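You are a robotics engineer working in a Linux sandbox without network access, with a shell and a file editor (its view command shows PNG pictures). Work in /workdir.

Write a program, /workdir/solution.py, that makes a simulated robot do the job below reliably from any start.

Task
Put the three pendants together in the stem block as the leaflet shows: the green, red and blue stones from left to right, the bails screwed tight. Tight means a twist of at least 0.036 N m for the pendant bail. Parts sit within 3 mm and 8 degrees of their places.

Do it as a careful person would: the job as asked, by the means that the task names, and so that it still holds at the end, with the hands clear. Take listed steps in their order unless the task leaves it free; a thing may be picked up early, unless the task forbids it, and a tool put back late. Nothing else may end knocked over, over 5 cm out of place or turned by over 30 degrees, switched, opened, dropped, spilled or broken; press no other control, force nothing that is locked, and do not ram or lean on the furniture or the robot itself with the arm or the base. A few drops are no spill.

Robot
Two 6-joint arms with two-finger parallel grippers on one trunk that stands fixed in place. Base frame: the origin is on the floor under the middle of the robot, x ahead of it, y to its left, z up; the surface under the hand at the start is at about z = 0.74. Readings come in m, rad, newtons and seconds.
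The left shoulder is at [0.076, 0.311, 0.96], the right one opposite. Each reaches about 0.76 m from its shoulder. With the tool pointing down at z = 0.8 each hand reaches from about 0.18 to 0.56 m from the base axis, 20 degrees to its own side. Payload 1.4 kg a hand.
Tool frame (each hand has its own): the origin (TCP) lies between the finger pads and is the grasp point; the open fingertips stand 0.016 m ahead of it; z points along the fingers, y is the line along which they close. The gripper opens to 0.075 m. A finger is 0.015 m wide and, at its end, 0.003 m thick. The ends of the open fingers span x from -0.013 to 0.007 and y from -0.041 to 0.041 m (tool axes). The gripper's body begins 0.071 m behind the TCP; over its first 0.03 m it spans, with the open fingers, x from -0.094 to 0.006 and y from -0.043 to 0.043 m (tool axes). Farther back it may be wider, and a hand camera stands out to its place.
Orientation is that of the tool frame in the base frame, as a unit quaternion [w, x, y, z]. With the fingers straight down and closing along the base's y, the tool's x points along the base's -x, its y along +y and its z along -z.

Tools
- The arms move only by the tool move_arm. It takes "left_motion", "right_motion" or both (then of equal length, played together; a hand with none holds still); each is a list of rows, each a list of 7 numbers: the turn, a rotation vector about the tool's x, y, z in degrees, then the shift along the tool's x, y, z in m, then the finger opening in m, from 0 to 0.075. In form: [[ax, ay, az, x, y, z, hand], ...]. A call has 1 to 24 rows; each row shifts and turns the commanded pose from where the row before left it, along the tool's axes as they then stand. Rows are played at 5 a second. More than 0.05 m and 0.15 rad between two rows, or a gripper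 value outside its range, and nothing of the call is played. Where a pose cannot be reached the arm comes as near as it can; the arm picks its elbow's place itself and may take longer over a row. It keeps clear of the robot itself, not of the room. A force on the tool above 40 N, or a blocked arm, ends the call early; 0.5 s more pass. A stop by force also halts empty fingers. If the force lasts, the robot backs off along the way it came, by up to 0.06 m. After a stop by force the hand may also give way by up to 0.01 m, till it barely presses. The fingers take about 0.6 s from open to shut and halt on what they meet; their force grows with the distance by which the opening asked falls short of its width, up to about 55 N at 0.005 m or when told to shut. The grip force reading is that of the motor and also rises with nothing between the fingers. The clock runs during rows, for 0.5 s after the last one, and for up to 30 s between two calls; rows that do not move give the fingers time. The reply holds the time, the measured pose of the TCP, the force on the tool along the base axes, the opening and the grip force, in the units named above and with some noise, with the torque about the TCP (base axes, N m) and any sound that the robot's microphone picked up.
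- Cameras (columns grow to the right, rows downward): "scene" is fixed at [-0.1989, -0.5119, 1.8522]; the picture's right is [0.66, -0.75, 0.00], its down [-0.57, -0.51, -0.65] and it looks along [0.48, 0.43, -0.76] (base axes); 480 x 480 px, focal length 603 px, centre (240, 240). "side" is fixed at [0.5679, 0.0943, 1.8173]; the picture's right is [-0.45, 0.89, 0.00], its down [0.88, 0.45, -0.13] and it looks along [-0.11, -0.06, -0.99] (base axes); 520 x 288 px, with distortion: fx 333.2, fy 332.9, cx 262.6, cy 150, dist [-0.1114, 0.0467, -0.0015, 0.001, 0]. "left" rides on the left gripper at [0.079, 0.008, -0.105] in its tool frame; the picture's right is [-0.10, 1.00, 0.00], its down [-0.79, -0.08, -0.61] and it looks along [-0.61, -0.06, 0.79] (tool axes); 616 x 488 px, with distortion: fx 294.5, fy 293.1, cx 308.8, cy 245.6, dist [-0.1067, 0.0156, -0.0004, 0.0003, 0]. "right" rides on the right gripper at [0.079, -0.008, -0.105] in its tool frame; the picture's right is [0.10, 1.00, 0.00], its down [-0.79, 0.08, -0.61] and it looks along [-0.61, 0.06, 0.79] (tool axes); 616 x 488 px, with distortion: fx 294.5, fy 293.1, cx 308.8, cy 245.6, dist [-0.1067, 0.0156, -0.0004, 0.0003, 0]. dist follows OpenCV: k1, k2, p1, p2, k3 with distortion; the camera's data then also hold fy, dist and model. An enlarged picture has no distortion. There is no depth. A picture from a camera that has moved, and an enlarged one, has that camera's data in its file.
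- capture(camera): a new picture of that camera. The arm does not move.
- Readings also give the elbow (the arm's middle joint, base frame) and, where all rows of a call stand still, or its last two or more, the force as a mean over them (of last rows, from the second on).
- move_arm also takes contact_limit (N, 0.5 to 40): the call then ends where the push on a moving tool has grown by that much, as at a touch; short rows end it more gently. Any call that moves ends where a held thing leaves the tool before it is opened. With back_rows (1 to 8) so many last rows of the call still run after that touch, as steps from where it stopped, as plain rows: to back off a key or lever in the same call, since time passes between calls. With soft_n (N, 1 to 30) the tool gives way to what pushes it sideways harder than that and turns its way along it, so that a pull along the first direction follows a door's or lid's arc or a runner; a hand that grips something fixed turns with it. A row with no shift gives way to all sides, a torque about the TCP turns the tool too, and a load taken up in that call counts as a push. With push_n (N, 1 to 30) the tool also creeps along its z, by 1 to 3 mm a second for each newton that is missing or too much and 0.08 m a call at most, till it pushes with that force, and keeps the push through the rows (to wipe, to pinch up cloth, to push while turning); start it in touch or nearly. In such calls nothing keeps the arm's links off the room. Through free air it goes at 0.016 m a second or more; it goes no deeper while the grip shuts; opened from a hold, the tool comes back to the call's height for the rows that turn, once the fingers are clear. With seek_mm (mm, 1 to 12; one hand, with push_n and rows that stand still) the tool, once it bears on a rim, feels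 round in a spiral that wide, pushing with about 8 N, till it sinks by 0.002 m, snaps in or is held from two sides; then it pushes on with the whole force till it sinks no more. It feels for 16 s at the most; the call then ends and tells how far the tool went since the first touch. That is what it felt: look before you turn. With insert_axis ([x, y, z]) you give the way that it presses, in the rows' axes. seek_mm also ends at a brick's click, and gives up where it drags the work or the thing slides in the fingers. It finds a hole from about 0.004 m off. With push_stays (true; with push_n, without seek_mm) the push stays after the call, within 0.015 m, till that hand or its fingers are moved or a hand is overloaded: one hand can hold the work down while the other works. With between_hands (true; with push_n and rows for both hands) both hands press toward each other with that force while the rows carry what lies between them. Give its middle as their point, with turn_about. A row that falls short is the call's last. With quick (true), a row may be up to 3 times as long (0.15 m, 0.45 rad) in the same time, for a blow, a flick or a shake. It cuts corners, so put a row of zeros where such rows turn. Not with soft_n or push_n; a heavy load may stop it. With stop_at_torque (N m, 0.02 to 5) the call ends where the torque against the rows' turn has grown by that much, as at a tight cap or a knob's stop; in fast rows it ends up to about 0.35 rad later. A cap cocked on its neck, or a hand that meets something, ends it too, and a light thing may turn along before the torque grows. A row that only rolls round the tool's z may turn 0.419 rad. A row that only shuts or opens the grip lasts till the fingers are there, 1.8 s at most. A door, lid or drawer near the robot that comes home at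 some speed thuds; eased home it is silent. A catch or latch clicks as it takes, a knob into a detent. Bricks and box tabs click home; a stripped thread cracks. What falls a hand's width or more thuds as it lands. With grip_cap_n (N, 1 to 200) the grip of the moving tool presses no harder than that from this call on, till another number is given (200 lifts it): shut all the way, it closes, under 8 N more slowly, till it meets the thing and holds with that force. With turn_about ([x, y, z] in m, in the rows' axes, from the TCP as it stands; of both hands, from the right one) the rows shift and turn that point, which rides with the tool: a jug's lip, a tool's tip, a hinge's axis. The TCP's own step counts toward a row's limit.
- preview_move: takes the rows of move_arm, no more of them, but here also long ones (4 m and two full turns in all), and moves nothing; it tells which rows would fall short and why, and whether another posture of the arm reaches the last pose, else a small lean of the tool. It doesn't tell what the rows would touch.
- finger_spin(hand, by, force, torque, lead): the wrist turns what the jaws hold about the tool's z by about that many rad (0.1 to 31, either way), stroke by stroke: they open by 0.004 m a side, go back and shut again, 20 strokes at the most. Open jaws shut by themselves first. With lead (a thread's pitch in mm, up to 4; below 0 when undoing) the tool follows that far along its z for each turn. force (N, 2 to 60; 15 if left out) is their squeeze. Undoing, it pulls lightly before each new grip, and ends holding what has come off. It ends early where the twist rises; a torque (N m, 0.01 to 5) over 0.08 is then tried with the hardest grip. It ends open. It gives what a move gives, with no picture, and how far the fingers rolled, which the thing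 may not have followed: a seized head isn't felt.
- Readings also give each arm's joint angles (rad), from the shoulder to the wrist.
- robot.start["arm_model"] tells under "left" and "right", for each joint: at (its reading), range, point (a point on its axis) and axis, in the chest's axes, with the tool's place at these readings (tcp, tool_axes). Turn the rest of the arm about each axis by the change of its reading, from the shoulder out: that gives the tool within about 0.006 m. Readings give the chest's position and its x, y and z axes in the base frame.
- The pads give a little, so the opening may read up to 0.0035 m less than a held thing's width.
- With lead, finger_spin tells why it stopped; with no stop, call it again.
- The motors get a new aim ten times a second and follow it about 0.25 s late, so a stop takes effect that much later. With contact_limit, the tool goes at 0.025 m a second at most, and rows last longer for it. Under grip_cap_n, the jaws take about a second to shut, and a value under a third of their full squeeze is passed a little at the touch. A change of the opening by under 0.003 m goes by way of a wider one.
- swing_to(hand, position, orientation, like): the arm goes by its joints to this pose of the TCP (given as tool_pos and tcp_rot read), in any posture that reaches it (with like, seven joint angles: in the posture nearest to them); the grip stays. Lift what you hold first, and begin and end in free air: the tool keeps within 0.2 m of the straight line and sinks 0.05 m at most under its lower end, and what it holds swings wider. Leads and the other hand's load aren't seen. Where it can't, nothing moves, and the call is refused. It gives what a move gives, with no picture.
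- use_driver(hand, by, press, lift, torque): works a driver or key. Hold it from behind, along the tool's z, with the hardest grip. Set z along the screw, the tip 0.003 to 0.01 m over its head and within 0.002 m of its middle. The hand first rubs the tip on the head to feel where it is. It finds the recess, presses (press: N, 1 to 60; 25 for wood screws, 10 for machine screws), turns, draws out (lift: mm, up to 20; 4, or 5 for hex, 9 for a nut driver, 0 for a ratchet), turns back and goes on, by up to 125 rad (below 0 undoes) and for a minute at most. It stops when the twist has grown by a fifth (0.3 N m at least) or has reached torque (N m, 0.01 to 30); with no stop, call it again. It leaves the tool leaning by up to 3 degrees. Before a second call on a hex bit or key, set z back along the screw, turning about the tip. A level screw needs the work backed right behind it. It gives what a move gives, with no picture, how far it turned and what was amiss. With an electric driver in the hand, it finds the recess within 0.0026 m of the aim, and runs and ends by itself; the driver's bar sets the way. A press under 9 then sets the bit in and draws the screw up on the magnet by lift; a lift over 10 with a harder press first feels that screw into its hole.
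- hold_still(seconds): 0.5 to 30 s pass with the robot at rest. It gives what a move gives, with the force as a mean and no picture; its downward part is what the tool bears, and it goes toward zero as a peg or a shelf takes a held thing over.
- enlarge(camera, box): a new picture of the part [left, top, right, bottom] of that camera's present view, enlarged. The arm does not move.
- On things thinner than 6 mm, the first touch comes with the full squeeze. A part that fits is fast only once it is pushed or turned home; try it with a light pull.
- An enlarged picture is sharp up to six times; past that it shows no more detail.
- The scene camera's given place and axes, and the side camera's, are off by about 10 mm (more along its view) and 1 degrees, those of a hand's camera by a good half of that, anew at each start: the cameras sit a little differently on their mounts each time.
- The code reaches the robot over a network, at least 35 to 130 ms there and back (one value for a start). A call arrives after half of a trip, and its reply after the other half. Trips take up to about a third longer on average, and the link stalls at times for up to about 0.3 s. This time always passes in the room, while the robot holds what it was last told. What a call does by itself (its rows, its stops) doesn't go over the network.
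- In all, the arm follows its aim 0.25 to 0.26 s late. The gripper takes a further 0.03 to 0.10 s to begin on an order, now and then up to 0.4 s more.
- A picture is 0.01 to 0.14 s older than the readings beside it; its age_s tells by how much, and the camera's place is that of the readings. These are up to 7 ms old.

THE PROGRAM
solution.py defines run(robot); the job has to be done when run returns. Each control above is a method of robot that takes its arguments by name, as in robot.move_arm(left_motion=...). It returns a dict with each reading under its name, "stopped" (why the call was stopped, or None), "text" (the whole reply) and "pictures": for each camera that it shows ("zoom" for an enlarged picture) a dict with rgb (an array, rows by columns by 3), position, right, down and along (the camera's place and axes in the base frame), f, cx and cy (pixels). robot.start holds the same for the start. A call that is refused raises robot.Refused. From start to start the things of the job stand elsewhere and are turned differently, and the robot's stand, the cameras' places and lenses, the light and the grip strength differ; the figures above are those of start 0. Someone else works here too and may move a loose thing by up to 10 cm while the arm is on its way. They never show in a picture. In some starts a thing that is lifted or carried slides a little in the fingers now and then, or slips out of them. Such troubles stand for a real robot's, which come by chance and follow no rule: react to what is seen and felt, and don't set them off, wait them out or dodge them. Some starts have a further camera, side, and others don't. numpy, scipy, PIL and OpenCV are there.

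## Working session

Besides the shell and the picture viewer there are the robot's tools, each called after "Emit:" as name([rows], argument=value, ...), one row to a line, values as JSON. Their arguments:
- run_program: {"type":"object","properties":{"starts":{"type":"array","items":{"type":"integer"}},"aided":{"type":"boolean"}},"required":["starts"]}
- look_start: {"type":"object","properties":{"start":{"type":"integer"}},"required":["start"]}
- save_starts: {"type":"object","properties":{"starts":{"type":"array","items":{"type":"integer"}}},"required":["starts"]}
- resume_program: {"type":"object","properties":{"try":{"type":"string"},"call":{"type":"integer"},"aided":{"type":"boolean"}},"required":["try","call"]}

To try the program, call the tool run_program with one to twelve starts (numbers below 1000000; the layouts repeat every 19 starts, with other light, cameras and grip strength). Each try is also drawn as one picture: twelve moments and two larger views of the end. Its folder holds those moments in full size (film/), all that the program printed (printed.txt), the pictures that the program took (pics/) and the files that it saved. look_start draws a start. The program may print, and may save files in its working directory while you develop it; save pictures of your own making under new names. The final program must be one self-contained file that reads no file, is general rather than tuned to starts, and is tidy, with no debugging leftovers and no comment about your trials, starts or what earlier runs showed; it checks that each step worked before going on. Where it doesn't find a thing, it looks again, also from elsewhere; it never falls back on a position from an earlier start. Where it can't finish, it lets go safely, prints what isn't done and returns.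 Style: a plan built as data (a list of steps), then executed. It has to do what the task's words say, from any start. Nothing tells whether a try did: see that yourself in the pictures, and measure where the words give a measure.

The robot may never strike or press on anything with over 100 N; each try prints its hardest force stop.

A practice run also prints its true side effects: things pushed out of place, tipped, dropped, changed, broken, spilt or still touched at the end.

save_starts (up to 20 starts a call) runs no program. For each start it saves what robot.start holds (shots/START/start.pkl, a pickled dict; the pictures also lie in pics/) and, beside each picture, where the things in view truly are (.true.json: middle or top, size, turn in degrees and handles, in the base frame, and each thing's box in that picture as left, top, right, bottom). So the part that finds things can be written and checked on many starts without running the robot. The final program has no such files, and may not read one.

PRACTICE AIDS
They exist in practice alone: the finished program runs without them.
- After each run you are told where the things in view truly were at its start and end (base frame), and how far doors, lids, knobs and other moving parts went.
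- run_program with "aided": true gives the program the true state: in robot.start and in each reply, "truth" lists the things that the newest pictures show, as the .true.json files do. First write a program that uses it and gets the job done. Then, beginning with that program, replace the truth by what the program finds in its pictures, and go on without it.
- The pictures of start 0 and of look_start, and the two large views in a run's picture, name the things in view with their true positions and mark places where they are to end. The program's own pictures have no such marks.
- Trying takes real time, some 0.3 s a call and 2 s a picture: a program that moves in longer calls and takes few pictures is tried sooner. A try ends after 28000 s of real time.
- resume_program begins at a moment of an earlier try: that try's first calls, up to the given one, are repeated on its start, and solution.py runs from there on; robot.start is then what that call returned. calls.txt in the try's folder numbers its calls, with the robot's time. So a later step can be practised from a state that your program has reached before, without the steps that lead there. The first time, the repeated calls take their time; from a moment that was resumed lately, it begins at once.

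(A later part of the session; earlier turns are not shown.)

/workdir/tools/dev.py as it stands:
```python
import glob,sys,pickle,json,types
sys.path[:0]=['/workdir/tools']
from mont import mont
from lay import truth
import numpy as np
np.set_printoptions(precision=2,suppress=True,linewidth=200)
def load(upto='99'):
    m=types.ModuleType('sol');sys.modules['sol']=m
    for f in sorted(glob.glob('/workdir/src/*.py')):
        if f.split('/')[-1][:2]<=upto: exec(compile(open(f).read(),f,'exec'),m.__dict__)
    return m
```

Emit:
run_program(starts=[256,257,258,259,260,261,262,263,264,265,266,267])

```text
start 256: the program ran to its end; ended at 2314 s after 1277 calls; force stops 0; side effects: none; picture: runs/040_start256/film.png
truly, at the start (base frame, m): stem block middle [0.437, -0.021, 0.75], turned 148.0 degrees; pendant stem middle [0.595, 0.34, 0.774], turned -90.0 degrees; pierced dome middle [0.53, 0.34, 0.765], turned -90.0 degrees; green stone bead middle [0.655, 0.3, 0.746], turned -126.0 degrees; pierced dome middle [0.57, -0.18, 0.767], turned -90.0 degrees; pendant stem middle [0.595, 0.27, 0.774], turned -90.0 degrees; pierced dome middle [0.53, 0.27, 0.765], turned -90.0 degrees; red stone bead middle [0.523, -0.022, 0.746], turned 55.0 degrees; pierced dome middle [0.57, -0.25, 0.767], turned -90.0 degrees; pendant stem middle [0.595, 0.2, 0.774], turned -90.0 degrees; pierced dome middle [0.53, 0.2, 0.765], turned -90.0 degrees; blue stone bead middle [0.413, 0.183, 0.746], turned 171.0 degrees; pierced dome middle [0.57, -0.32, 0.767], turned -90.0 degrees; pendant bail middle [0.432, -0.183, 0.761], turned 46.0 degrees; pendant bail middle [0.408, -0.277, 0.752], turned -169.0 degrees; pendant bail middle [0.555, -0.379, 0.752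], turned 152.0 degrees
truly, at the end (base frame, m): stem block middle [0.315, 0.015, 0.75], turned -93.0 degrees; pendant stem middle [0.32, 0.085, 0.774], turned -97.0 degrees; pierced dome middle [0.32, 0.085, 0.779], turned 106.0 degrees; green stone bead middle [0.32, 0.086, 0.783], turned 158.0 degrees; pierced dome middle [0.32, 0.086, 0.788], turned -102.0 degrees; pendant stem middle [0.316, 0.015, 0.774], turned -97.0 degrees; pierced dome middle [0.316, 0.015, 0.779], turned -92.0 degrees; red stone bead middle [0.315, 0.015, 0.783], turned -93.0 degrees; pierced dome middle [0.316, 0.015, 0.788], turned -92.0 degrees; pendant stem middle [0.312, -0.054, 0.774], turned 173.0 degrees; pierced dome middle [0.312, -0.054, 0.779], turned -119.0 degrees; blue stone bead middle [0.312, -0.054, 0.783], turned 19.0 degrees; pierced dome middle [0.312, -0.054, 0.788], turned -135.0 degrees; pendant bail middle [0.32, 0.085, 0.805], turned -156.0 degrees; pendant bail middle [0.316, 0.015, 0.805], turned -161.0 degrees; pendant bail middle [0.312, -0.054, 0.805], turned -112.0 degrees

start 257: the program ran to its end; ended at 2187 s after 1278 calls; force stops 0; side effects: none; picture: runs/040_start257/film.png
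truly, at the start (base frame, m): stem block middle [0.499, 0.009, 0.75], turned -87.0 degrees; pendant stem middle [0.591, 0.362, 0.774], turned -80.0 degrees; pierced dome middle [0.527, 0.351, 0.765], turned -80.0 degrees; green stone bead middle [0.542, 0.065, 0.746], turned -80.0 degrees; pierced dome middle [0.555, -0.177, 0.767], turned -90.0 degrees; pendant stem middle [0.603, 0.293, 0.774], turned -80.0 degrees; pierced dome middle [0.539, 0.282, 0.765], turned -80.0 degrees; red stone bead middle [0.446, 0.363, 0.755], turned 118.0 degrees; pierced dome middle [0.555, -0.247, 0.767], turned -90.0 degrees; pendant stem middle [0.615, 0.224, 0.774], turned -80.0 degrees; pierced dome middle [0.551, 0.213, 0.765], turned -80.0 degrees; blue stone bead middle [0.433, -0.005, 0.746], turned -10.0 degrees; pierced dome middle [0.556, -0.317, 0.767], turned -90.0 degrees; pendant bail middle [0.557, -0.116, 0.746], turned -179.0 degrees; pendant bail middle [0.493, -0.309, 0.761], turned -123.0 degrees; pendant bail middle [0.447, -0.382, 0.746], turned 13.0 degrees
truly, at the end (base frame, m): stem block middle [0.305, 0.011, 0.75], turned -86.0 degrees; pendant stem middle [0.3, 0.08, 0.774], turned -179.0 degrees; pierced dome middle [0.3, 0.08, 0.779], turned 114.0 degrees; green stone bead middle [0.3, 0.08, 0.783], turned -112.0 degrees; pierced dome middle [0.3, 0.081, 0.788], turned -33.0 degrees; pendant stem middle [0.306, 0.011, 0.774], turned -178.0 degrees; pierced dome middle [0.306, 0.01, 0.779], turned -77.0 degrees; red stone bead middle [0.306, 0.011, 0.783], turned 74.0 degrees; pierced dome middle [0.306, 0.01, 0.788], turned -2.0 degrees; pendant stem middle [0.311, -0.059, 0.774], turned -179.0 degrees; pierced dome middle [0.311, -0.059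, 0.779], turned -109.0 degrees; blue stone bead middle [0.311, -0.06, 0.783], turned 42.0 degrees; pierced dome middle [0.311, -0.06, 0.788], turned 41.0 degrees; pendant bail middle [0.3, 0.08, 0.805], turned 156.0 degrees; pendant bail middle [0.311, -0.059, 0.805], turned -157.0 degrees; pendant bail middle [0.306, 0.011, 0.805], turned 10.0 degrees

start 258: the program ran to its end; ended at 1930 s after 1138 calls; force stops 0; side effects: none; picture: runs/040_start258/film.png
truly, at the start (base frame, m): stem block middle [0.548, 0.051, 0.75], turned 53.0 degrees; pendant stem middle [0.591, 0.377, 0.774], turned -94.0 degrees; pierced dome middle [0.526, 0.381, 0.765], turned -94.0 degrees; green stone bead middle [0.485, 0.471, 0.746], turned -136.0 degrees; pierced dome middle [0.587, -0.156, 0.767], turned -104.0 degrees; pendant stem middle [0.586, 0.307, 0.774], turned -94.0 degrees; pierced dome middle [0.521, 0.312, 0.765], turned -94.0 degrees; red stone bead middle [0.376, 0.379, 0.746], turned 32.0 degrees; pierced dome middle [0.57, -0.224, 0.767], turned -104.0 degrees; pendant stem middle [0.582, 0.238, 0.774], turned -94.0 degrees; pierced dome middle [0.517, 0.242, 0.765], turned -94.0 degrees; blue stone bead middle [0.454, 0.213, 0.755], turned 5.0 degrees; pierced dome middle [0.554, -0.292, 0.767], turned -104.0 degrees; pendant bail middle [0.462, -0.096, 0.761], turned 98.0 degrees; pendant bail middle [0.46, -0.165, 0.761], turned 28.0 degrees; pendant bail middle [0.444, -0.248, 0.761], turned 101.0 degrees
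truly, at the end (base frame, m): stem block middle [0.316, -0.001, 0.75], turned -81.0 degrees; pendant stem middle [0.306, 0.068, 0.774], turned -174.0 degrees; pierced dome middle [0.307, 0.069, 0.779], turned 102.0 degrees; green stone bead middle [0.307, 0.069, 0.783], turned 38.0 degrees; pierced dome middle [0.307, 0.069, 0.788], turned 72.0 degrees; pendant stem middle [0.317, -0.001, 0.774], turned -175.0 degrees; pierced dome middle [0.317, -0.001, 0.779], turned 30.0 degrees; red stone bead middle [0.317, -0.001, 0.783], turned -100.0 degrees; pierced dome middle [0.317, -0.001, 0.788], turned -17.0 degrees; pendant stem middle [0.328, -0.07, 0.774], turned -168.0 degrees; pierced dome middle [0.328, -0.07, 0.779], turned 49.0 degrees; blue stone bead middle [0.328, -0.07, 0.783], turned 159.0 degrees; pierced dome middle [0.328, -0.07, 0.788], turned 36.0 degrees; pendant bail middle [0.306, 0.068, 0.805], turned 62.0 degrees; pendant bail middle [0.317, -0.001, 0.805], turned -8.0 degrees; pendant bail middle [0.328, -0.07, 0.805], turned 91.0 degrees

start 259: the program ran to its end; ended at 1424 s after 685 calls; force stops 0; side effects: none; picture: runs/040_start259/film.png
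truly, at the start (base frame, m): stem block middle [0.502, 0.105, 0.75], turned 177.0 degrees; pendant stem middle [0.6, 0.447, 0.774], turned -95.0 degrees; pierced dome middle [0.535, 0.452, 0.765], turned -95.0 degrees; green stone bead middle [0.614, 0.184, 0.746], turned -118.0 degrees; pierced dome middle [0.582, -0.11, 0.767], turned -86.0 degrees; pendant stem middle [0.594, 0.377, 0.774], turned -95.0 degrees; pierced dome middle [0.529, 0.383, 0.765], turned -95.0 degrees; red stone bead middle [0.443, 0.403, 0.755], turned 92.0 degrees; pierced dome middle [0.586, -0.18, 0.767], turned -86.0 degrees; pendant stem middle [0.588, 0.307, 0.774], turned -95.0 degrees; pierced dome middle [0.523, 0.313, 0.765], turned -95.0 degrees; blue stone bead middle [0.459, 0.17, 0.746], turned 41.0 degrees; pierced dome middle [0.591, -0.249, 0.767], turned -86.0 degrees; pendant bail middle [0.412, -0.006, 0.752], turned -139.0 degrees; pendant bail middle [0.398, -0.108, 0.752], turned 167.0 degrees; pendant bail middle [0.415, -0.243, 0.752], turned 22.0 degrees
truly, at the end (base frame, m): stem block middle [0.316, 0.008, 0.75], turned -94.0 degrees; pendant stem middle [0.321, 0.078, 0.774], turned -4.0 degrees; pierced dome middle [0.538, 0.452, 0.765], turned -95.0 degrees; green stone bead middle [0.614, 0.184, 0.746], turned -118.0 degrees; pierced dome middle [0.582, -0.11, 0.767], turned -86.0 degrees; pendant stem middle [0.639, 0.371, 0.755], turned -111.0 degrees; pierced dome middle [0.532, 0.383, 0.765], turned -95.0 degrees; red stone bead middle [0.446, 0.403, 0.755], turned 92.0 degrees; pierced dome middle [0.586, -0.18, 0.767], turned -86.0 degrees; pendant stem middle [0.591, 0.307, 0.774], turned -95.0 degrees; pierced dome middle [0.527, 0.313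, 0.765], turned -95.0 degrees; blue stone bead middle [0.459, 0.17, 0.746], turned 41.0 degrees; pierced dome middle [0.591, -0.249, 0.767], turned -86.0 degrees; pendant bail middle [0.412, -0.006, 0.752], turned -139.0 degrees; pendant bail middle [0.398, -0.108, 0.752], turned 167.0 degrees; pendant bail middle [0.415, -0.243, 0.752], turned 22.0 degrees
Stopped, since not found: middle stem. Not done: fit the middle stem; fit the right stem; fit the left lower dome; fit the middle lower dome; fit the right lower dome; fit the green stone; fit the red stone; fit the blue stone; fit the left upper dome; fit the middle upper dome; fit the right upper dome; fit the left bail; tighten the left bail; fit the middle bail; tighten the middle bail; fit the right bail; tighten the right bail; check the pendant with the left bail; check the pendant with the middle bail; check the pendant with the right bail; take the hands away

start 260: the program ran to its end; ended at 1937 s after 1140 calls; force stops 0; side effects: none; picture: runs/040_start260/film.png
truly, at the start (base frame, m): stem block middle [0.352, 0.121, 0.75], turned -47.0 degrees; pendant stem middle [0.606, 0.459, 0.774], turned -91.0 degrees; pierced dome middle [0.541, 0.461, 0.765], turned -91.0 degrees; green stone bead middle [0.414, 0.316, 0.746], turned -35.0 degrees; pierced dome middle [0.584, -0.127, 0.767], turned -98.0 degrees; pendant stem middle [0.604, 0.389, 0.774], turned -91.0 degrees; pierced dome middle [0.539, 0.391, 0.765], turned -91.0 degrees; red stone bead middle [0.607, 0.038, 0.746], turned -177.0 degrees; pierced dome middle [0.574, -0.196, 0.767], turned -98.0 degrees; pendant stem middle [0.603, 0.319, 0.774], turned -91.0 degrees; pierced dome middle [0.538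, 0.321, 0.765], turned -91.0 degrees; blue stone bead middle [0.638, 0.409, 0.755], turned 27.0 degrees; pierced dome middle [0.564, -0.265, 0.767], turned -98.0 degrees; pendant bail middle [0.502, 0.012, 0.752], turned 117.0 degrees; pendant bail middle [0.453, -0.021, 0.752], turned -4.0 degrees; pendant bail middle [0.523, -0.218, 0.761], turned 69.0 degrees
truly, at the end (base frame, m): stem block middle [0.303, 0.015, 0.75], turned -84.0 degrees; pendant stem middle [0.295, 0.084, 0.774], turned -177.0 degrees; pierced dome middle [0.295, 0.084, 0.779], turned 87.0 degrees; pierced dome middle [0.296, 0.084, 0.788], turned 71.0 degrees; pendant stem middle [0.303, 0.015, 0.774], turned -177.0 degrees; pierced dome middle [0.303, 0.014, 0.779], turned 131.0 degrees; red stone bead middle [0.303, 0.015, 0.783], turned -155.0 degrees; pierced dome middle [0.303, 0.014, 0.788], turned -109.0 degrees; pendant stem middle [0.311, -0.055, 0.774], turned -177.0 degrees; pierced dome middle [0.311, -0.055, 0.779], turned 178.0 degrees; blue stone bead middle [0.311, -0.055, 0.783], turned -137.0 degrees; pierced dome middle [0.311, -0.055, 0.788], turned 178.0 degrees; pendant bail middle [0.303, 0.015, 0.805], turned 82.0 degrees; pendant bail middle [0.295, 0.084, 0.805], turned 16.0 degrees; pendant bail middle [0.311, -0.055, 0.805], turned 142.0 degrees; stone board middle [0.539, 0.39, 0.752], turned -91.0 degrees

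start 261: the program ran to its end; ended at 1879 s after 1116 calls; force stops 0; side effects: none; picture: runs/040_start261/film.png
truly, at the start (base frame, m): stem block middle [0.402, -0.038, 0.75], turned 142.0 degrees; pendant stem middle [0.592, 0.3, 0.774], turned -97.0 degrees; pierced dome middle [0.527, 0.308, 0.765], turned -97.0 degrees; green stone bead middle [0.385, 0.074, 0.746], turned -7.0 degrees; pierced dome middle [0.585, -0.229, 0.767], turned -94.0 degrees; pendant stem middle [0.583, 0.23, 0.774], turned -97.0 degrees; pierced dome middle [0.519, 0.238, 0.765], turned -97.0 degrees; red stone bead middle [0.535, 0.035, 0.746], turned 105.0 degrees; pierced dome middle [0.58, -0.298, 0.767], turned -94.0 degrees; pendant stem middle [0.575, 0.161, 0.774], turned -97.0 degrees; pierced dome middle [0.51, 0.169, 0.765], turned -97.0 degrees; blue stone bead middle [0.447, 0.084, 0.746], turned 93.0 degrees; pierced dome middle [0.575, -0.368, 0.767], turned -94.0 degrees; pendant bail middle [0.397, -0.189, 0.752], turned 63.0 degrees; pendant bail middle [0.524, -0.277, 0.761], turned -74.0 degrees; pendant bail middle [0.459, -0.393, 0.761], turned 166.0 degrees
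truly, at the end (base frame, m): stem block middle [0.289, -0.024, 0.75], turned -93.0 degrees; pendant stem middle [0.292, 0.046, 0.774], turned 179.0 degrees; pierced dome middle [0.293, 0.046, 0.779], turned 110.0 degrees; green stone bead middle [0.292, 0.046, 0.783], turned -81.0 degrees; pierced dome middle [0.293, 0.046, 0.788], turned 110.0 degrees; pendant stem middle [0.289, -0.024, 0.774], turned 174.0 degrees; pierced dome middle [0.29, -0.024, 0.779], turned -180.0 degrees; red stone bead middle [0.289, -0.024, 0.783], turned 15.0 degrees; pierced dome middle [0.29, -0.024, 0.788], turned -136.0 degrees; pendant stem middle [0.286, -0.094, 0.774], turned 176.0 degrees; pierced dome middle [0.287, -0.094, 0.779], turned -167.0 degrees; blue stone bead middle [0.286, -0.094, 0.783], turned 48.0 degrees; pierced dome middle [0.287, -0.094, 0.788], turned 178.0 degrees; pendant bail middle [0.289, -0.024, 0.805], turned 41.0 degrees; pendant bail middle [0.292, 0.046, 0.805], turned -119.0 degrees; pendant bail middle [0.286, -0.094, 0.805], turned 83.0 degrees

start 262: the program ran to its end; ended at 2051 s after 1197 calls; force stops 0; side effects: none; picture: runs/040_start262/film.png
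truly, at the start (base frame, m): stem block middle [0.509, -0.041, 0.75], turned 167.0 degrees; pendant stem middle [0.614, 0.267, 0.774], turned -92.0 degrees; pierced dome middle [0.55, 0.269, 0.765], turned -92.0 degrees; green stone bead middle [0.522, 0.381, 0.746], turned -16.0 degrees; pierced dome middle [0.579, -0.235, 0.767], turned -89.0 degrees; pendant stem middle [0.612, 0.197, 0.774], turned -92.0 degrees; pierced dome middle [0.547, 0.199, 0.765], turned -92.0 degrees; red stone bead middle [0.501, 0.228, 0.755], turned -76.0 degrees; pierced dome middle [0.58, -0.305, 0.767], turned -89.0 degrees; pendant stem middle [0.61, 0.127, 0.774], turned -92.0 degrees; pierced dome middle [0.545, 0.129, 0.765], turned -92.0 degrees; blue stone bead middle [0.446, 0.052, 0.746], turned -168.0 degrees; pierced dome middle [0.581, -0.375, 0.767], turned -89.0 degrees; pendant bail middle [0.525, -0.12, 0.752], turned -43.0 degrees; pendant bail middle [0.415, -0.239, 0.752], turned 88.0 degrees; pendant bail middle [0.367, -0.272, 0.752], turned 162.0 degrees
truly, at the end (base frame, m): stem block middle [0.308, -0.02, 0.75], turned -90.0 degrees; pendant stem middle [0.309, 0.05, 0.774], turned 177.0 degrees; pierced dome middle [0.309, 0.05, 0.779], turned -39.0 degrees; green stone bead middle [0.308, 0.049, 0.783], turned 172.0 degrees; pierced dome middle [0.309, 0.05, 0.788], turned -84.0 degrees; pendant stem middle [0.309, -0.02, 0.774], turned 177.0 degrees; pierced dome middle [0.309, -0.021, 0.779], turned 35.0 degrees; red stone bead middle [0.309, -0.02, 0.783], turned -99.0 degrees; pierced dome middle [0.309, -0.021, 0.788], turned -131.0 degrees; pendant stem middle [0.309, -0.09, 0.774], turned 177.0 degrees; pierced dome middle [0.309, -0.09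, 0.779], turned 84.0 degrees; blue stone bead middle [0.309, -0.09, 0.783], turned -54.0 degrees; pierced dome middle [0.309, -0.09, 0.788], turned -162.0 degrees; pendant bail middle [0.309, 0.05, 0.805], turned -117.0 degrees; pendant bail middle [0.309, -0.02, 0.805], turned 75.0 degrees; pendant bail middle [0.309, -0.09, 0.805], turned 100.0 degrees

start 263: the program ran to its end; ended at 2002 s after 1181 calls; force stops 0; side effects: none; picture: runs/040_start263/film.png
truly, at the start (base frame, m): stem block middle [0.551, -0.028, 0.75], turned 37.0 degrees; pendant stem middle [0.601, 0.316, 0.774], turned -99.0 degrees; pierced dome middle [0.537, 0.326, 0.765], turned -99.0 degrees; green stone bead middle [0.379, 0.253, 0.746], turned -154.0 degrees; pierced dome middle [0.59, -0.25, 0.767], turned -94.0 degrees; pendant stem middle [0.59, 0.247, 0.774], turned -99.0 degrees; pierced dome middle [0.525, 0.257, 0.765], turned -99.0 degrees; red stone bead middle [0.389, 0.06, 0.746], turned 2.0 degrees; pierced dome middle [0.585, -0.32, 0.767], turned -94.0 degrees; pendant stem middle [0.578, 0.178, 0.774], turned -99.0 degrees; pierced dome middle [0.514, 0.188, 0.765], turned -99.0 degrees; pierced dome middle [0.581, -0.39, 0.767], turned -94.0 degrees; pendant bail middle [0.385, -0.235, 0.752], turned 123.0 degrees; pendant bail middle [0.513, -0.391, 0.761], turned 0.0 degrees; pendant bail middle [0.465, -0.459, 0.752], turned -60.0 degrees; polishing cloth middle [0.536, 0.546, 0.757], its own corners [[0.471, 0.606, 0.752], [0.449, 0.533, 0.75], [0.599, 0.526, 0.741], [0.587, 0.643, 0.741]], 25% lying open
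truly, at the end (base frame, m): stem block middle [0.316, -0.021, 0.75], turned -89.0 degrees; pendant stem middle [0.314, 0.049, 0.774], turned -92.0 degrees; pierced dome middle [0.314, 0.049, 0.779], turned -65.0 degrees; green stone bead middle [0.314, 0.05, 0.783], turned 161.0 degrees; pierced dome middle [0.314, 0.049, 0.788], turned 145.0 degrees; pendant stem middle [0.317, -0.021, 0.774], turned -178.0 degrees; pierced dome middle [0.317, -0.021, 0.779], turned -121.0 degrees; red stone bead middle [0.317, -0.021, 0.783], turned -18.0 degrees; pierced dome middle [0.317, -0.022, 0.788], turned -107.0 degrees; pendant stem middle [0.318, -0.091, 0.774], turned 178.0 degrees; pierced dome middle [0.318, -0.091, 0.779], turned -142.0 degrees; blue stone bead middle [0.317, -0.091, 0.783], turned -30.0 degrees; pierced dome middle [0.318, -0.091, 0.788], turned 67.0 degrees; pendant bail middle [0.314, 0.049, 0.805], turned -179.0 degrees; pendant bail middle [0.318, -0.091, 0.805], turned 12.0 degrees; pendant bail middle [0.317, -0.021, 0.805], turned -131.0 degrees

start 264: the program ran to its end; ended at 2266 s after 1295 calls; force stops 0; side effects: none; picture: runs/040_start264/film.png
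truly, at the start (base frame, m): stem block middle [0.483, -0.056, 0.75], turned 10.0 degrees; pendant stem middle [0.583, 0.354, 0.774], turned -90.0 degrees; pierced dome middle [0.518, 0.354, 0.765], turned -90.0 degrees; green stone bead middle [0.387, 0.392, 0.746], turned -65.0 degrees; pierced dome middle [0.567, -0.167, 0.767], turned -89.0 degrees; pendant stem middle [0.584, 0.284, 0.774], turned -90.0 degrees; pierced dome middle [0.519, 0.284, 0.765], turned -90.0 degrees; red stone bead middle [0.391, 0.041, 0.746], turned 136.0 degrees; pierced dome middle [0.569, -0.237, 0.767], turned -89.0 degrees; pendant stem middle [0.584, 0.214, 0.774], turned -90.0 degrees; pierced dome middle [0.519, 0.214, 0.765], turned -90.0 degrees; blue stone bead middle [0.541, 0.143, 0.746], turned 170.0 degrees; pierced dome middle [0.57, -0.307, 0.767], turned -89.0 degrees; pendant bail middle [0.383, -0.237, 0.752], turned 98.0 degrees; pendant bail middle [0.384, -0.271, 0.752], turned -157.0 degrees; pendant bail middle [0.543, -0.371, 0.752], turned -172.0 degrees
truly, at the end (base frame, m): stem block middle [0.316, -0.007, 0.75], turned -87.0 degrees; pendant stem middle [0.313, 0.062, 0.774], turned 180.0 degrees; pierced dome middle [0.313, 0.063, 0.779], turned 113.0 degrees; green stone bead middle [0.313, 0.063, 0.783], turned -157.0 degrees; pierced dome middle [0.313, 0.063, 0.788], turned -97.0 degrees; pendant stem middle [0.317, -0.008, 0.774], turned -174.0 degrees; pierced dome middle [0.316, -0.007, 0.779], turned -163.0 degrees; red stone bead middle [0.317, -0.008, 0.783], turned 81.0 degrees; pierced dome middle [0.317, -0.008, 0.788], turned -120.0 degrees; pendant stem middle [0.321, -0.077, 0.774], turned -179.0 degrees; pierced dome middle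 [0.321, -0.077, 0.779], turned 32.0 degrees; blue stone bead middle [0.321, -0.077, 0.783], turned 124.0 degrees; pierced dome middle [0.321, -0.077, 0.788], turned -158.0 degrees; pendant bail middle [0.313, 0.062, 0.805], turned 156.0 degrees; pendant bail middle [0.317, -0.008, 0.805], turned 115.0 degrees; pendant bail middle [0.321, -0.077, 0.805], turned -75.0 degrees

start 265: the program ran to its end; ended at 1916 s after 1113 calls; force stops 0; side effects: none; picture: runs/040_start265/film.png
truly, at the start (base frame, m): stem block middle [0.481, 0.005, 0.75], turned -6.0 degrees; pendant stem middle [0.613, 0.317, 0.774], turned -93.0 degrees; pierced dome middle [0.548, 0.321, 0.765], turned -93.0 degrees; green stone bead middle [0.65, -0.006, 0.746], turned -152.0 degrees; pierced dome middle [0.557, -0.157, 0.767], turned -87.0 degrees; pendant stem middle [0.608, 0.247, 0.774], turned -93.0 degrees; pierced dome middle [0.544, 0.251, 0.765], turned -93.0 degrees; red stone bead middle [0.524, 0.391, 0.746], turned -173.0 degrees; pierced dome middle [0.56, -0.227, 0.767], turned -87.0 degrees; pendant stem middle [0.604, 0.177, 0.774], turned -93.0 degrees; pierced dome middle [0.539, 0.181, 0.765], turned -93.0 degrees; blue stone bead middle [0.682, 0.308, 0.746], turned 96.0 degrees; pierced dome middle [0.564, -0.297, 0.767], turned -87.0 degrees; pendant bail middle [0.432, -0.189, 0.761], turned 166.0 degrees; pendant bail middle [0.451, -0.284, 0.761], turned 158.0 degrees; pendant bail middle [0.427, -0.338, 0.761], turned -23.0 degrees
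truly, at the end (base frame, m): stem block middle [0.318, 0.004, 0.75], turned -87.0 degrees; pendant stem middle [0.314, 0.074, 0.774], turned -176.0 degrees; pierced dome middle [0.315, 0.074, 0.779], turned -49.0 degrees; pierced dome middle [0.315, 0.074, 0.788], turned -32.0 degrees; pendant stem middle [0.318, 0.004, 0.774], turned 179.0 degrees; pierced dome middle [0.318, 0.004, 0.779], turned -94.0 degrees; red stone bead middle [0.318, 0.004, 0.783], turned -165.0 degrees; pierced dome middle [0.318, 0.004, 0.788], turned -4.0 degrees; pendant stem middle [0.322, -0.066, 0.774], turned -179.0 degrees; pierced dome middle [0.323, -0.065, 0.779], turned -128.0 degrees; blue stone bead middle [0.323, -0.065, 0.783], turned -59.0 degrees; pierced dome middle [0.323, -0.066, 0.788], turned 52.0 degrees; pendant bail middle [0.314, 0.074, 0.805], turned 106.0 degrees; pendant bail middle [0.318, 0.004, 0.805], turned 116.0 degrees; pendant bail middle [0.322, -0.066, 0.805], turned -31.0 degrees; polishing cloth middle [0.536, 0.596, 0.757], its own corners [[0.471, 0.656, 0.752], [0.449, 0.583, 0.75], [0.599, 0.576, 0.741], [0.587, 0.693, 0.741]], 25% lying open

start 266: the program ran to its end; ended at 1996 s after 1118 calls; force stops 0; side effects: none; picture: runs/040_start266/film.png
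truly, at the start (base frame, m): stem block middle [0.436, 0.025, 0.75], turned 36.0 degrees; pendant stem middle [0.584, 0.328, 0.774], turned -82.0 degrees; pierced dome middle [0.519, 0.319, 0.765], turned -82.0 degrees; green stone bead middle [0.45, 0.3, 0.755], turned 54.0 degrees; pierced dome middle [0.577, -0.156, 0.767], turned -92.0 degrees; pendant stem middle [0.594, 0.259, 0.774], turned -82.0 degrees; pierced dome middle [0.529, 0.25, 0.765], turned -82.0 degrees; red stone bead middle [0.436, 0.22, 0.755], turned 158.0 degrees; pierced dome middle [0.575, -0.226, 0.767], turned -92.0 degrees; pendant stem middle [0.603, 0.189, 0.774], turned -82.0 degrees; pierced dome middle [0.539, 0.18, 0.765], turned -82.0 degrees; blue stone bead middle [0.577, 0.213, 0.755], turned 0.0 degrees; pierced dome middle [0.572, -0.296, 0.767], turned -92.0 degrees; pendant bail middle [0.473, -0.242, 0.761], turned 63.0 degrees; pendant bail middle [0.409, -0.268, 0.746], turned 90.0 degrees; pendant bail middle [0.472, -0.389, 0.752], turned 55.0 degrees
truly, at the end (base frame, m): stem block middle [0.321, 0.009, 0.75], turned -84.0 degrees; pendant stem middle [0.314, 0.079, 0.774], turned 93.0 degrees; pierced dome middle [0.314, 0.079, 0.779], turned 133.0 degrees; pierced dome middle [0.314, 0.078, 0.788], turned -32.0 degrees; pendant stem middle [0.322, 0.009, 0.774], turned -177.0 degrees; pierced dome middle [0.322, 0.01, 0.779], turned 87.0 degrees; red stone bead middle [0.322, 0.009, 0.783], turned 24.0 degrees; pierced dome middle [0.322, 0.01, 0.788], turned -3.0 degrees; pendant stem middle [0.33, -0.061, 0.774], turned 3.0 degrees; pierced dome middle [0.33, -0.06, 0.779], turned 27.0 degrees; blue stone bead middle [0.329, -0.06, 0.783], turned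 -151.0 degrees; pierced dome middle [0.33, -0.06, 0.788], turned -153.0 degrees; pendant bail middle [0.322, 0.009, 0.805], turned -75.0 degrees; pendant bail middle [0.314, 0.079, 0.805], turned -60.0 degrees; pendant bail middle [0.33, -0.061, 0.805], turned 108.0 degrees; polishing cloth middle [0.536, 0.596, 0.757], its own corners [[0.471, 0.656, 0.752], [0.449, 0.583, 0.75], [0.599, 0.576, 0.741], [0.587, 0.693, 0.741]], 25% lying open

start 267: the program ran to its end; ended at 1925 s after 1127 calls; force stops 0; side effects: none; picture: runs/040_start267/film.png
truly, at the start (base frame, m): stem block middle [0.535, 0.009, 0.75], turned -118.0 degrees; pendant stem middle [0.595, 0.34, 0.774], turned -90.0 degrees; pierced dome middle [0.53, 0.34, 0.765], turned -90.0 degrees; green stone bead middle [0.591, 0.152, 0.746], turned 122.0 degrees; pierced dome middle [0.554, -0.198, 0.767], turned -98.0 degrees; pendant stem middle [0.595, 0.27, 0.774], turned -90.0 degrees; pierced dome middle [0.53, 0.27, 0.765], turned -90.0 degrees; red stone bead middle [0.481, 0.4, 0.746], turned 105.0 degrees; pierced dome middle [0.544, -0.267, 0.767], turned -98.0 degrees; pendant stem middle [0.595, 0.2, 0.774], turned -90.0 degrees; pierced dome middle [0.53, 0.2, 0.765], turned -90.0 degrees; blue stone bead middle [0.555, 0.388, 0.746], turned -13.0 degrees; pierced dome middle [0.534, -0.336, 0.767], turned -98.0 degrees; pendant bail middle [0.506, -0.204, 0.761], turned 8.0 degrees; pendant bail middle [0.452, -0.214, 0.761], turned 30.0 degrees; pendant bail middle [0.499, -0.287, 0.761], turned -120.0 degrees
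truly, at the end (base frame, m): stem block middle [0.313, 0.004, 0.75], turned -97.0 degrees; pendant stem middle [0.322, 0.073, 0.774], turned -97.0 degrees; pierced dome middle [0.322, 0.074, 0.779], turned 127.0 degrees; pierced dome middle [0.321, 0.073, 0.788], turned -83.0 degrees; pendant stem middle [0.314, 0.004, 0.774], turned -100.0 degrees; pierced dome middle [0.314, 0.005, 0.779], turned 166.0 degrees; red stone bead middle [0.313, 0.004, 0.783], turned -4.0 degrees; pierced dome middle [0.314, 0.005, 0.788], turned -104.0 degrees; pendant stem middle [0.306, -0.065, 0.774], turned 170.0 degrees; pierced dome middle [0.306, -0.066, 0.779], turned -163.0 degrees; blue stone bead middle [0.306, -0.066, 0.783], turned -164.0 degrees; pierced dome middle [0.306, -0.066, 0.788], turned -148.0 degrees; pendant bail middle [0.322, 0.073, 0.805], turned -26.0 degrees; pendant bail middle [0.314, 0.004, 0.805], turned -12.0 degrees; pendant bail middle [0.306, -0.065, 0.805], turned 110.0 degrees; dome board middle [0.504, -0.261, 0.756], turned -98.0 degrees
```

```bash
cd /workdir && ls && cmp solution.py old/final_v9.py && cat tools/pv.py && ls -d */040_start259* 040_start259* 2>/dev/null
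```

```text
old
pics
runs
shots
show_green_stone_0.pkl
show_green_stone_45.pkl
show_left_bail_0.pkl
show_left_bail_45.pkl
show_left_lower_dome_0.pkl
show_left_lower_dome_45.pkl
show_left_stem_0.pkl
show_left_stem_45.pkl
show_left_upper_dome_0.pkl
show_left_upper_dome_45.pkl
solution.py
src
start0
tmp
tools
"""pv.py RUN from to [step] [w] [cols]"""
import sys,glob;sys.path.insert(0,'/workdir/tools')
from dev import mont
import numpy as np,cv2
from PIL import Image
run,a,b=sys.argv[1],int(sys.argv[2]),int(sys.argv[3]);st,w,cols=([int(x) for x in sys.argv[4:]]+[1,260,6][len(sys.argv)-4:])
F=sorted((int(f.split('/')[-1].split('_')[0]),f) for f in glob.glob(f'/workdir/runs/{run}/pics/*_zoom.png'))
ims=[]
for n,f in [x for x in F if a<=x[0]<=b][::st]:
    im=np.array(Image.open(f).convert('RGB'));cv2.putText(im,str(n),(5,50),0,1.6,(255,255,0),3);ims.append(im)
mont(ims,'/workdir/tmp/m.png',cols,w)
runs/040_start259
```

```bash
cd /workdir && ls runs/040_start259 && cat runs/040_start259/printed.txt && wc -l runs/040_start259/calls.txt && ls runs/040_start259/pics | head -300 | tr '\n' ' ' | cut -c1-3000; sed -n 1,20p runs/040_start259/calls.txt | cut -c1-250
```

```text
calls.txt
film
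film.png
pics
printed.txt
solution.py
Stopped, since not found: middle stem. Not done: fit the middle stem; fit the right stem; fit the left lower dome; fit the middle lower dome; fit the right lower dome; fit the green stone; fit the red stone; fit the blue stone; fit the left upper dome; fit the middle upper dome; fit the right upper dome; fit the left bail; tighten the left bail; fit the middle bail; tighten the middle bail; fit the right bail; tighten the right bail; check the pendant with the left bail; check the pendant with the middle bail; check the pendant with the right bail; take the hands away
685 runs/040_start259/calls.txt
000_left.json 000_left.png 000_right.json 000_right.png 000_scene.json 000_scene.png 000_side.json 000_side.png 010_zoom.json 010_zoom.png 014_zoom.json 014_zoom.png 017_zoom.json 017_zoom.png 020_zoom.json 020_zoom.png 024_zoom.json 024_zoom.png 027_zoom.json 027_zoom.png 031_zoom.json 031_zoom.png 034_zoom.json 034_zoom.png 037_zoom.json 037_zoom.png 041_zoom.json 041_zoom.png 044_zoom.json 044_zoom.png 050_zoom.json 050_zoom.png 053_zoom.json 053_zoom.png 057_zoom.json 057_zoom.png 060_zoom.json 060_zoom.png 063_zoom.json 063_zoom.png 067_zoom.json 067_zoom.png 070_zoom.json 070_zoom.png 074_zoom.json 074_zoom.png 077_zoom.json 077_zoom.png 080_zoom.json 080_zoom.png 084_zoom.json 084_zoom.png 090_zoom.json 090_zoom.png 093_zoom.json 093_zoom.png 096_zoom.json 096_zoom.png 100_zoom.json 100_zoom.png 103_zoom.json 103_zoom.png 107_zoom.json 107_zoom.png 109_zoom.json 109_zoom.png 113_zoom.json 113_zoom.png 120_zoom.json 120_zoom.png 124_zoom.json 124_zoom.png 127_zoom.json 127_zoom.png 130_zoom.json 130_zoom.png 134_zoom.json 134_zoom.png 136_zoom.json 136_zoom.png 162_zoom.json 162_zoom.png 169_zoom.json 169_zoom.png 171_zoom.json 171_zoom.png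 175_zoom.json 175_zoom.png 183_zoom.json 183_zoom.png 188_zoom.json 188_zoom.png 192_zoom.json 192_zoom.png 197_zoom.json 197_zoom.png 199_zoom.json 199_zoom.png 206_zoom.json 206_zoom.png 210_zoom.json 210_zoom.png 214_zoom.json 214_zoom.png 219_zoom.json 219_zoom.png 221_zoom.json 221_zoom.png 224_zoom.json 224_zoom.png 235_zoom.json 235_zoom.png 238_zoom.json 238_zoom.png 240_zoom.json 240_zoom.png 242_zoom.json 242_zoom.png 244_zoom.json 244_zoom.png 247_zoom.json 247_zoom.png 249_zoom.json 249_zoom.png 251_zoom.json 251_zoom.png 254_zoom.json 254_zoom.png 256_zoom.json 256_zoom.png 261_zoom.json 261_zoom.png 263_zoom.json 263_zoom.png 265_zoom.json 265_zoom.png 267_zoom.json 267_zoom.png 270_zoom.json 270_zoom.png 272_zoom.json 272_zoom.png 274_zoom.json 274_zoom.png 276_zoom.json 276_zoom.png 279_zoom.json 279_zoom.png 281_zoom.json 281_zoom.png 285_zoom.json 285_zoom.png 287_zoom.json 287_zoom.png 289_zoom.json 289_zoom.png 292_zoom.json 292_zoom.png 295_zoom.json 295_zoom.png 298_zoom.json 298_zoom.png 302_zoom.json 302_zoom.png 306_zoom.json 306_zoom.png 310_zoom.json 310_zoom.png 313_zoom.json 313_zoom.png 315_zoom.json 315_zoom.png 319_zoom.json 319_zoom.png 321_zoom.json 321_zoom.png 324_zoom.json 324_zoom.png 328_zoom.json 328_zoom.png 332_zoom.json 332_zoom.png 334_zoom.json 334_zoom.png 337_zoom.json 337_zoom.png 340_zoom.json 340_zoom.png 342_zoom.json 342_zoom.png 346_zoom.json 346_zoom.png 350_zoom.json 350_zoom.png 355_zoom.json 355_zoom.png 357_zoom.json 357_zoom.png 360_zoom.json 360_zoom.png 362_zoom.json 362_zoom.png 364_zoom.json 364_zoom.png 366_zoom.json 366_zoom.png 368_zoom.json 368_zoom.png 370_zoom.json 370_zoom.png 372_zoom.json 372_zoom.png 374_zoom.json 374_zoom.png 378_zoom.json 378_zoom.png 380_zoom.json 380_zoom.png 384_zoom.json 384_zoom.png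 386_zoom.json 386_zoom.png
1 0.8 s swing_to
2 1.6 s move_arm
3 3.8 s move_arm
4 4.5 s swing_to
5 5.3 s move_arm
6 7.7 s move_arm
7 8.8 s swing_to
8 9.5 s move_arm
9 9.6 s enlarge
10 10.8 s swing_to
11 11.6 s move_arm
12 11.6 s enlarge
13 12.9 s swing_to
14 13.7 s move_arm
15 13.7 s enlarge
16 15.0 s swing_to
17 15.8 s move_arm
18 15.8 s enlarge
19 17.1 s swing_to
20 17.9 s move_arm
```

```bash
cd /workdir && wc -l src/* && cat src/90_run*
```

```text
  144 src/10_geom.py
  107 src/20_shapes.py
  193 src/30_vision.py
  112 src/40_belief.py
  282 src/50_scene.py
  216 src/60_arm.py
  167 src/70_plan.py
  457 src/80_job.py
   45 src/90_run.py
 1723 total


# ---------------------------------------------------------------- the plan

def three(name, kind, home=None):
    return [Part(f"{place} {name}", kind, slot, home=home) for slot, place in enumerate(("left", "middle", "right"))]


BAILS = three("bail", BAIL)
PARTS = [*three("stem", STEM, ("left board", 65, 34.7)),
         *three("lower dome", LOWER_DOME, ("left board", 0, 25.6)),
         *[Part(f"{colour} stone", STONE, slot, colour) for slot, colour in enumerate(("green", "red", "blue"))],
         *three("upper dome", UPPER_DOME, ("right board", 40.5, 27)),
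         *BAILS]

PLAN = [("look round", Job.survey),
        ("find the parts", Job.take_stock, PARTS),
        ("bring the block near", Job.bring_block, spread(22, 12)),
        *[(f"fit the {part.name}", Job.mount, part) for part in PARTS if part not in BAILS],
        *[(f"{verb} the {part.name}", step, part) for part in BAILS for verb, step in (("fit", Job.mount), ("tighten", Job.screw))],
        *[(f"check the pendant with the {part.name}", Job.inspect, part) for part in BAILS],
        ("take the hands away", Job.rest)]


def attempt(job, step, arguments):
    """Do a step, taking stock anew after each trouble; gives the last trouble if it never works."""
    for again in range(5):
        try:
            if again:
                job.recover()
            return step(job, *arguments)
        except (Trouble, job.robot.Refused) as error:
            trouble = error
    return trouble


def run(robot):
    job = Job(robot)
    for number, (_, step, *arguments) in enumerate(PLAN):
        trouble = attempt(job, step, arguments)
        if trouble:
            with contextlib.suppress(Trouble, robot.Refused):
                job.rest()
            print(f"Stopped, since {trouble}. Not done: " + "; ".join(title for title, *_ in PLAN[number:]))
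            return
```

```bash
cd /workdir && python tools/pv.py 040_start259 160 245 1 300 5 && sed -n 135,245p runs/040_start259/calls.txt | tr '\n' ';' | sed 's/ s / /g'
```

```text
135 198.0 move_arm;136 200.2 move_arm;137 200.2 enlarge;138 206.4 move_arm;139 209.9 move_arm;140 215.3 move_arm;141 218.5 move_arm;142 218.5 enlarge;143 221.0 move_arm;144 221.1 enlarge;145 222.9 move_arm;146 225.7 move_arm;147 226.6 move_arm;148 226.6 enlarge;149 229.4 move_arm;150 232.1 move_arm;151 234.5 move_arm;152 237.3 move_arm;153 240.0 move_arm;154 240.8 move_arm;155 240.8 enlarge;156 243.5 move_arm;157 246.7 move_arm;158 247.5 move_arm;159 247.5 enlarge;160 248.3 move_arm;161 249.7 move_arm;162 252.1 move_arm;163 252.1 enlarge;164 254.1 move_arm;165 259.4 move_arm;166 260.8 move_arm;167 260.9 enlarge;168 262.9 move_arm;169 262.9 enlarge;170 265.2 move_arm;171 267.6 move_arm;172 269.9 move_arm;173 272.3 move_arm;174 274.7 move_arm;175 274.7 enlarge;176 276.0 move_arm;177 277.2 move_arm;178 278.4 move_arm;179 278.5 enlarge;180 279.3 move_arm;181 280.5 move_arm;182 282.8 move_arm;183 282.9 enlarge;184 284.6 move_arm;185 289.9 move_arm;186 291.4 move_arm;187 291.4 enlarge;188 293.2 move_arm;189 293.3 enlarge;190 295.1 move_arm;191 295.9 move_arm;192 295.9 enlarge;193 296.9 move_arm;194 299.0 move_arm;195 302.1 move_arm;196 302.9 move_arm;197 304.1 move_arm;198 305.2 move_arm;199 310.6 move_arm;200 313.4 move_arm;201 317.3 move_arm;202 317.4 enlarge;203 321.7 move_arm;204 321.8 enlarge;205 326.4 move_arm;206 326.4 enlarge;207 331.2 move_arm;208 331.2 enlarge;209 335.6 move_arm;210 335.6 enlarge;211 339.0 move_arm;212 339.1 enlarge;213 342.0 move_arm;214 342.1 enlarge;215 346.1 move_arm;216 346.1 enlarge;217 351.5 move_arm;218 352.2 move_arm;219 352.3 enlarge;220 355.5 move_arm;221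 355.5 enlarge;222 360.9 move_arm;223 361.8 move_arm;224 365.8 move_arm;225 365.9 enlarge;226 370.2 move_arm;227 370.3 enlarge;228 374.8 move_arm;229 374.9 enlarge;230 379.6 move_arm;231 379.7 enlarge;232 384.1 move_arm;233 384.1 enlarge;234 387.5 move_arm;235 387.5 enlarge;236 390.3 move_arm;237 390.3 enlarge;238 394.3 move_arm;239 394.4 enlarge;240 399.7 move_arm;241 400.5 move_arm;242 400.5 enlarge;243 403.7 move_arm;244 403.7 enlarge;245 411.5 move_arm;
```

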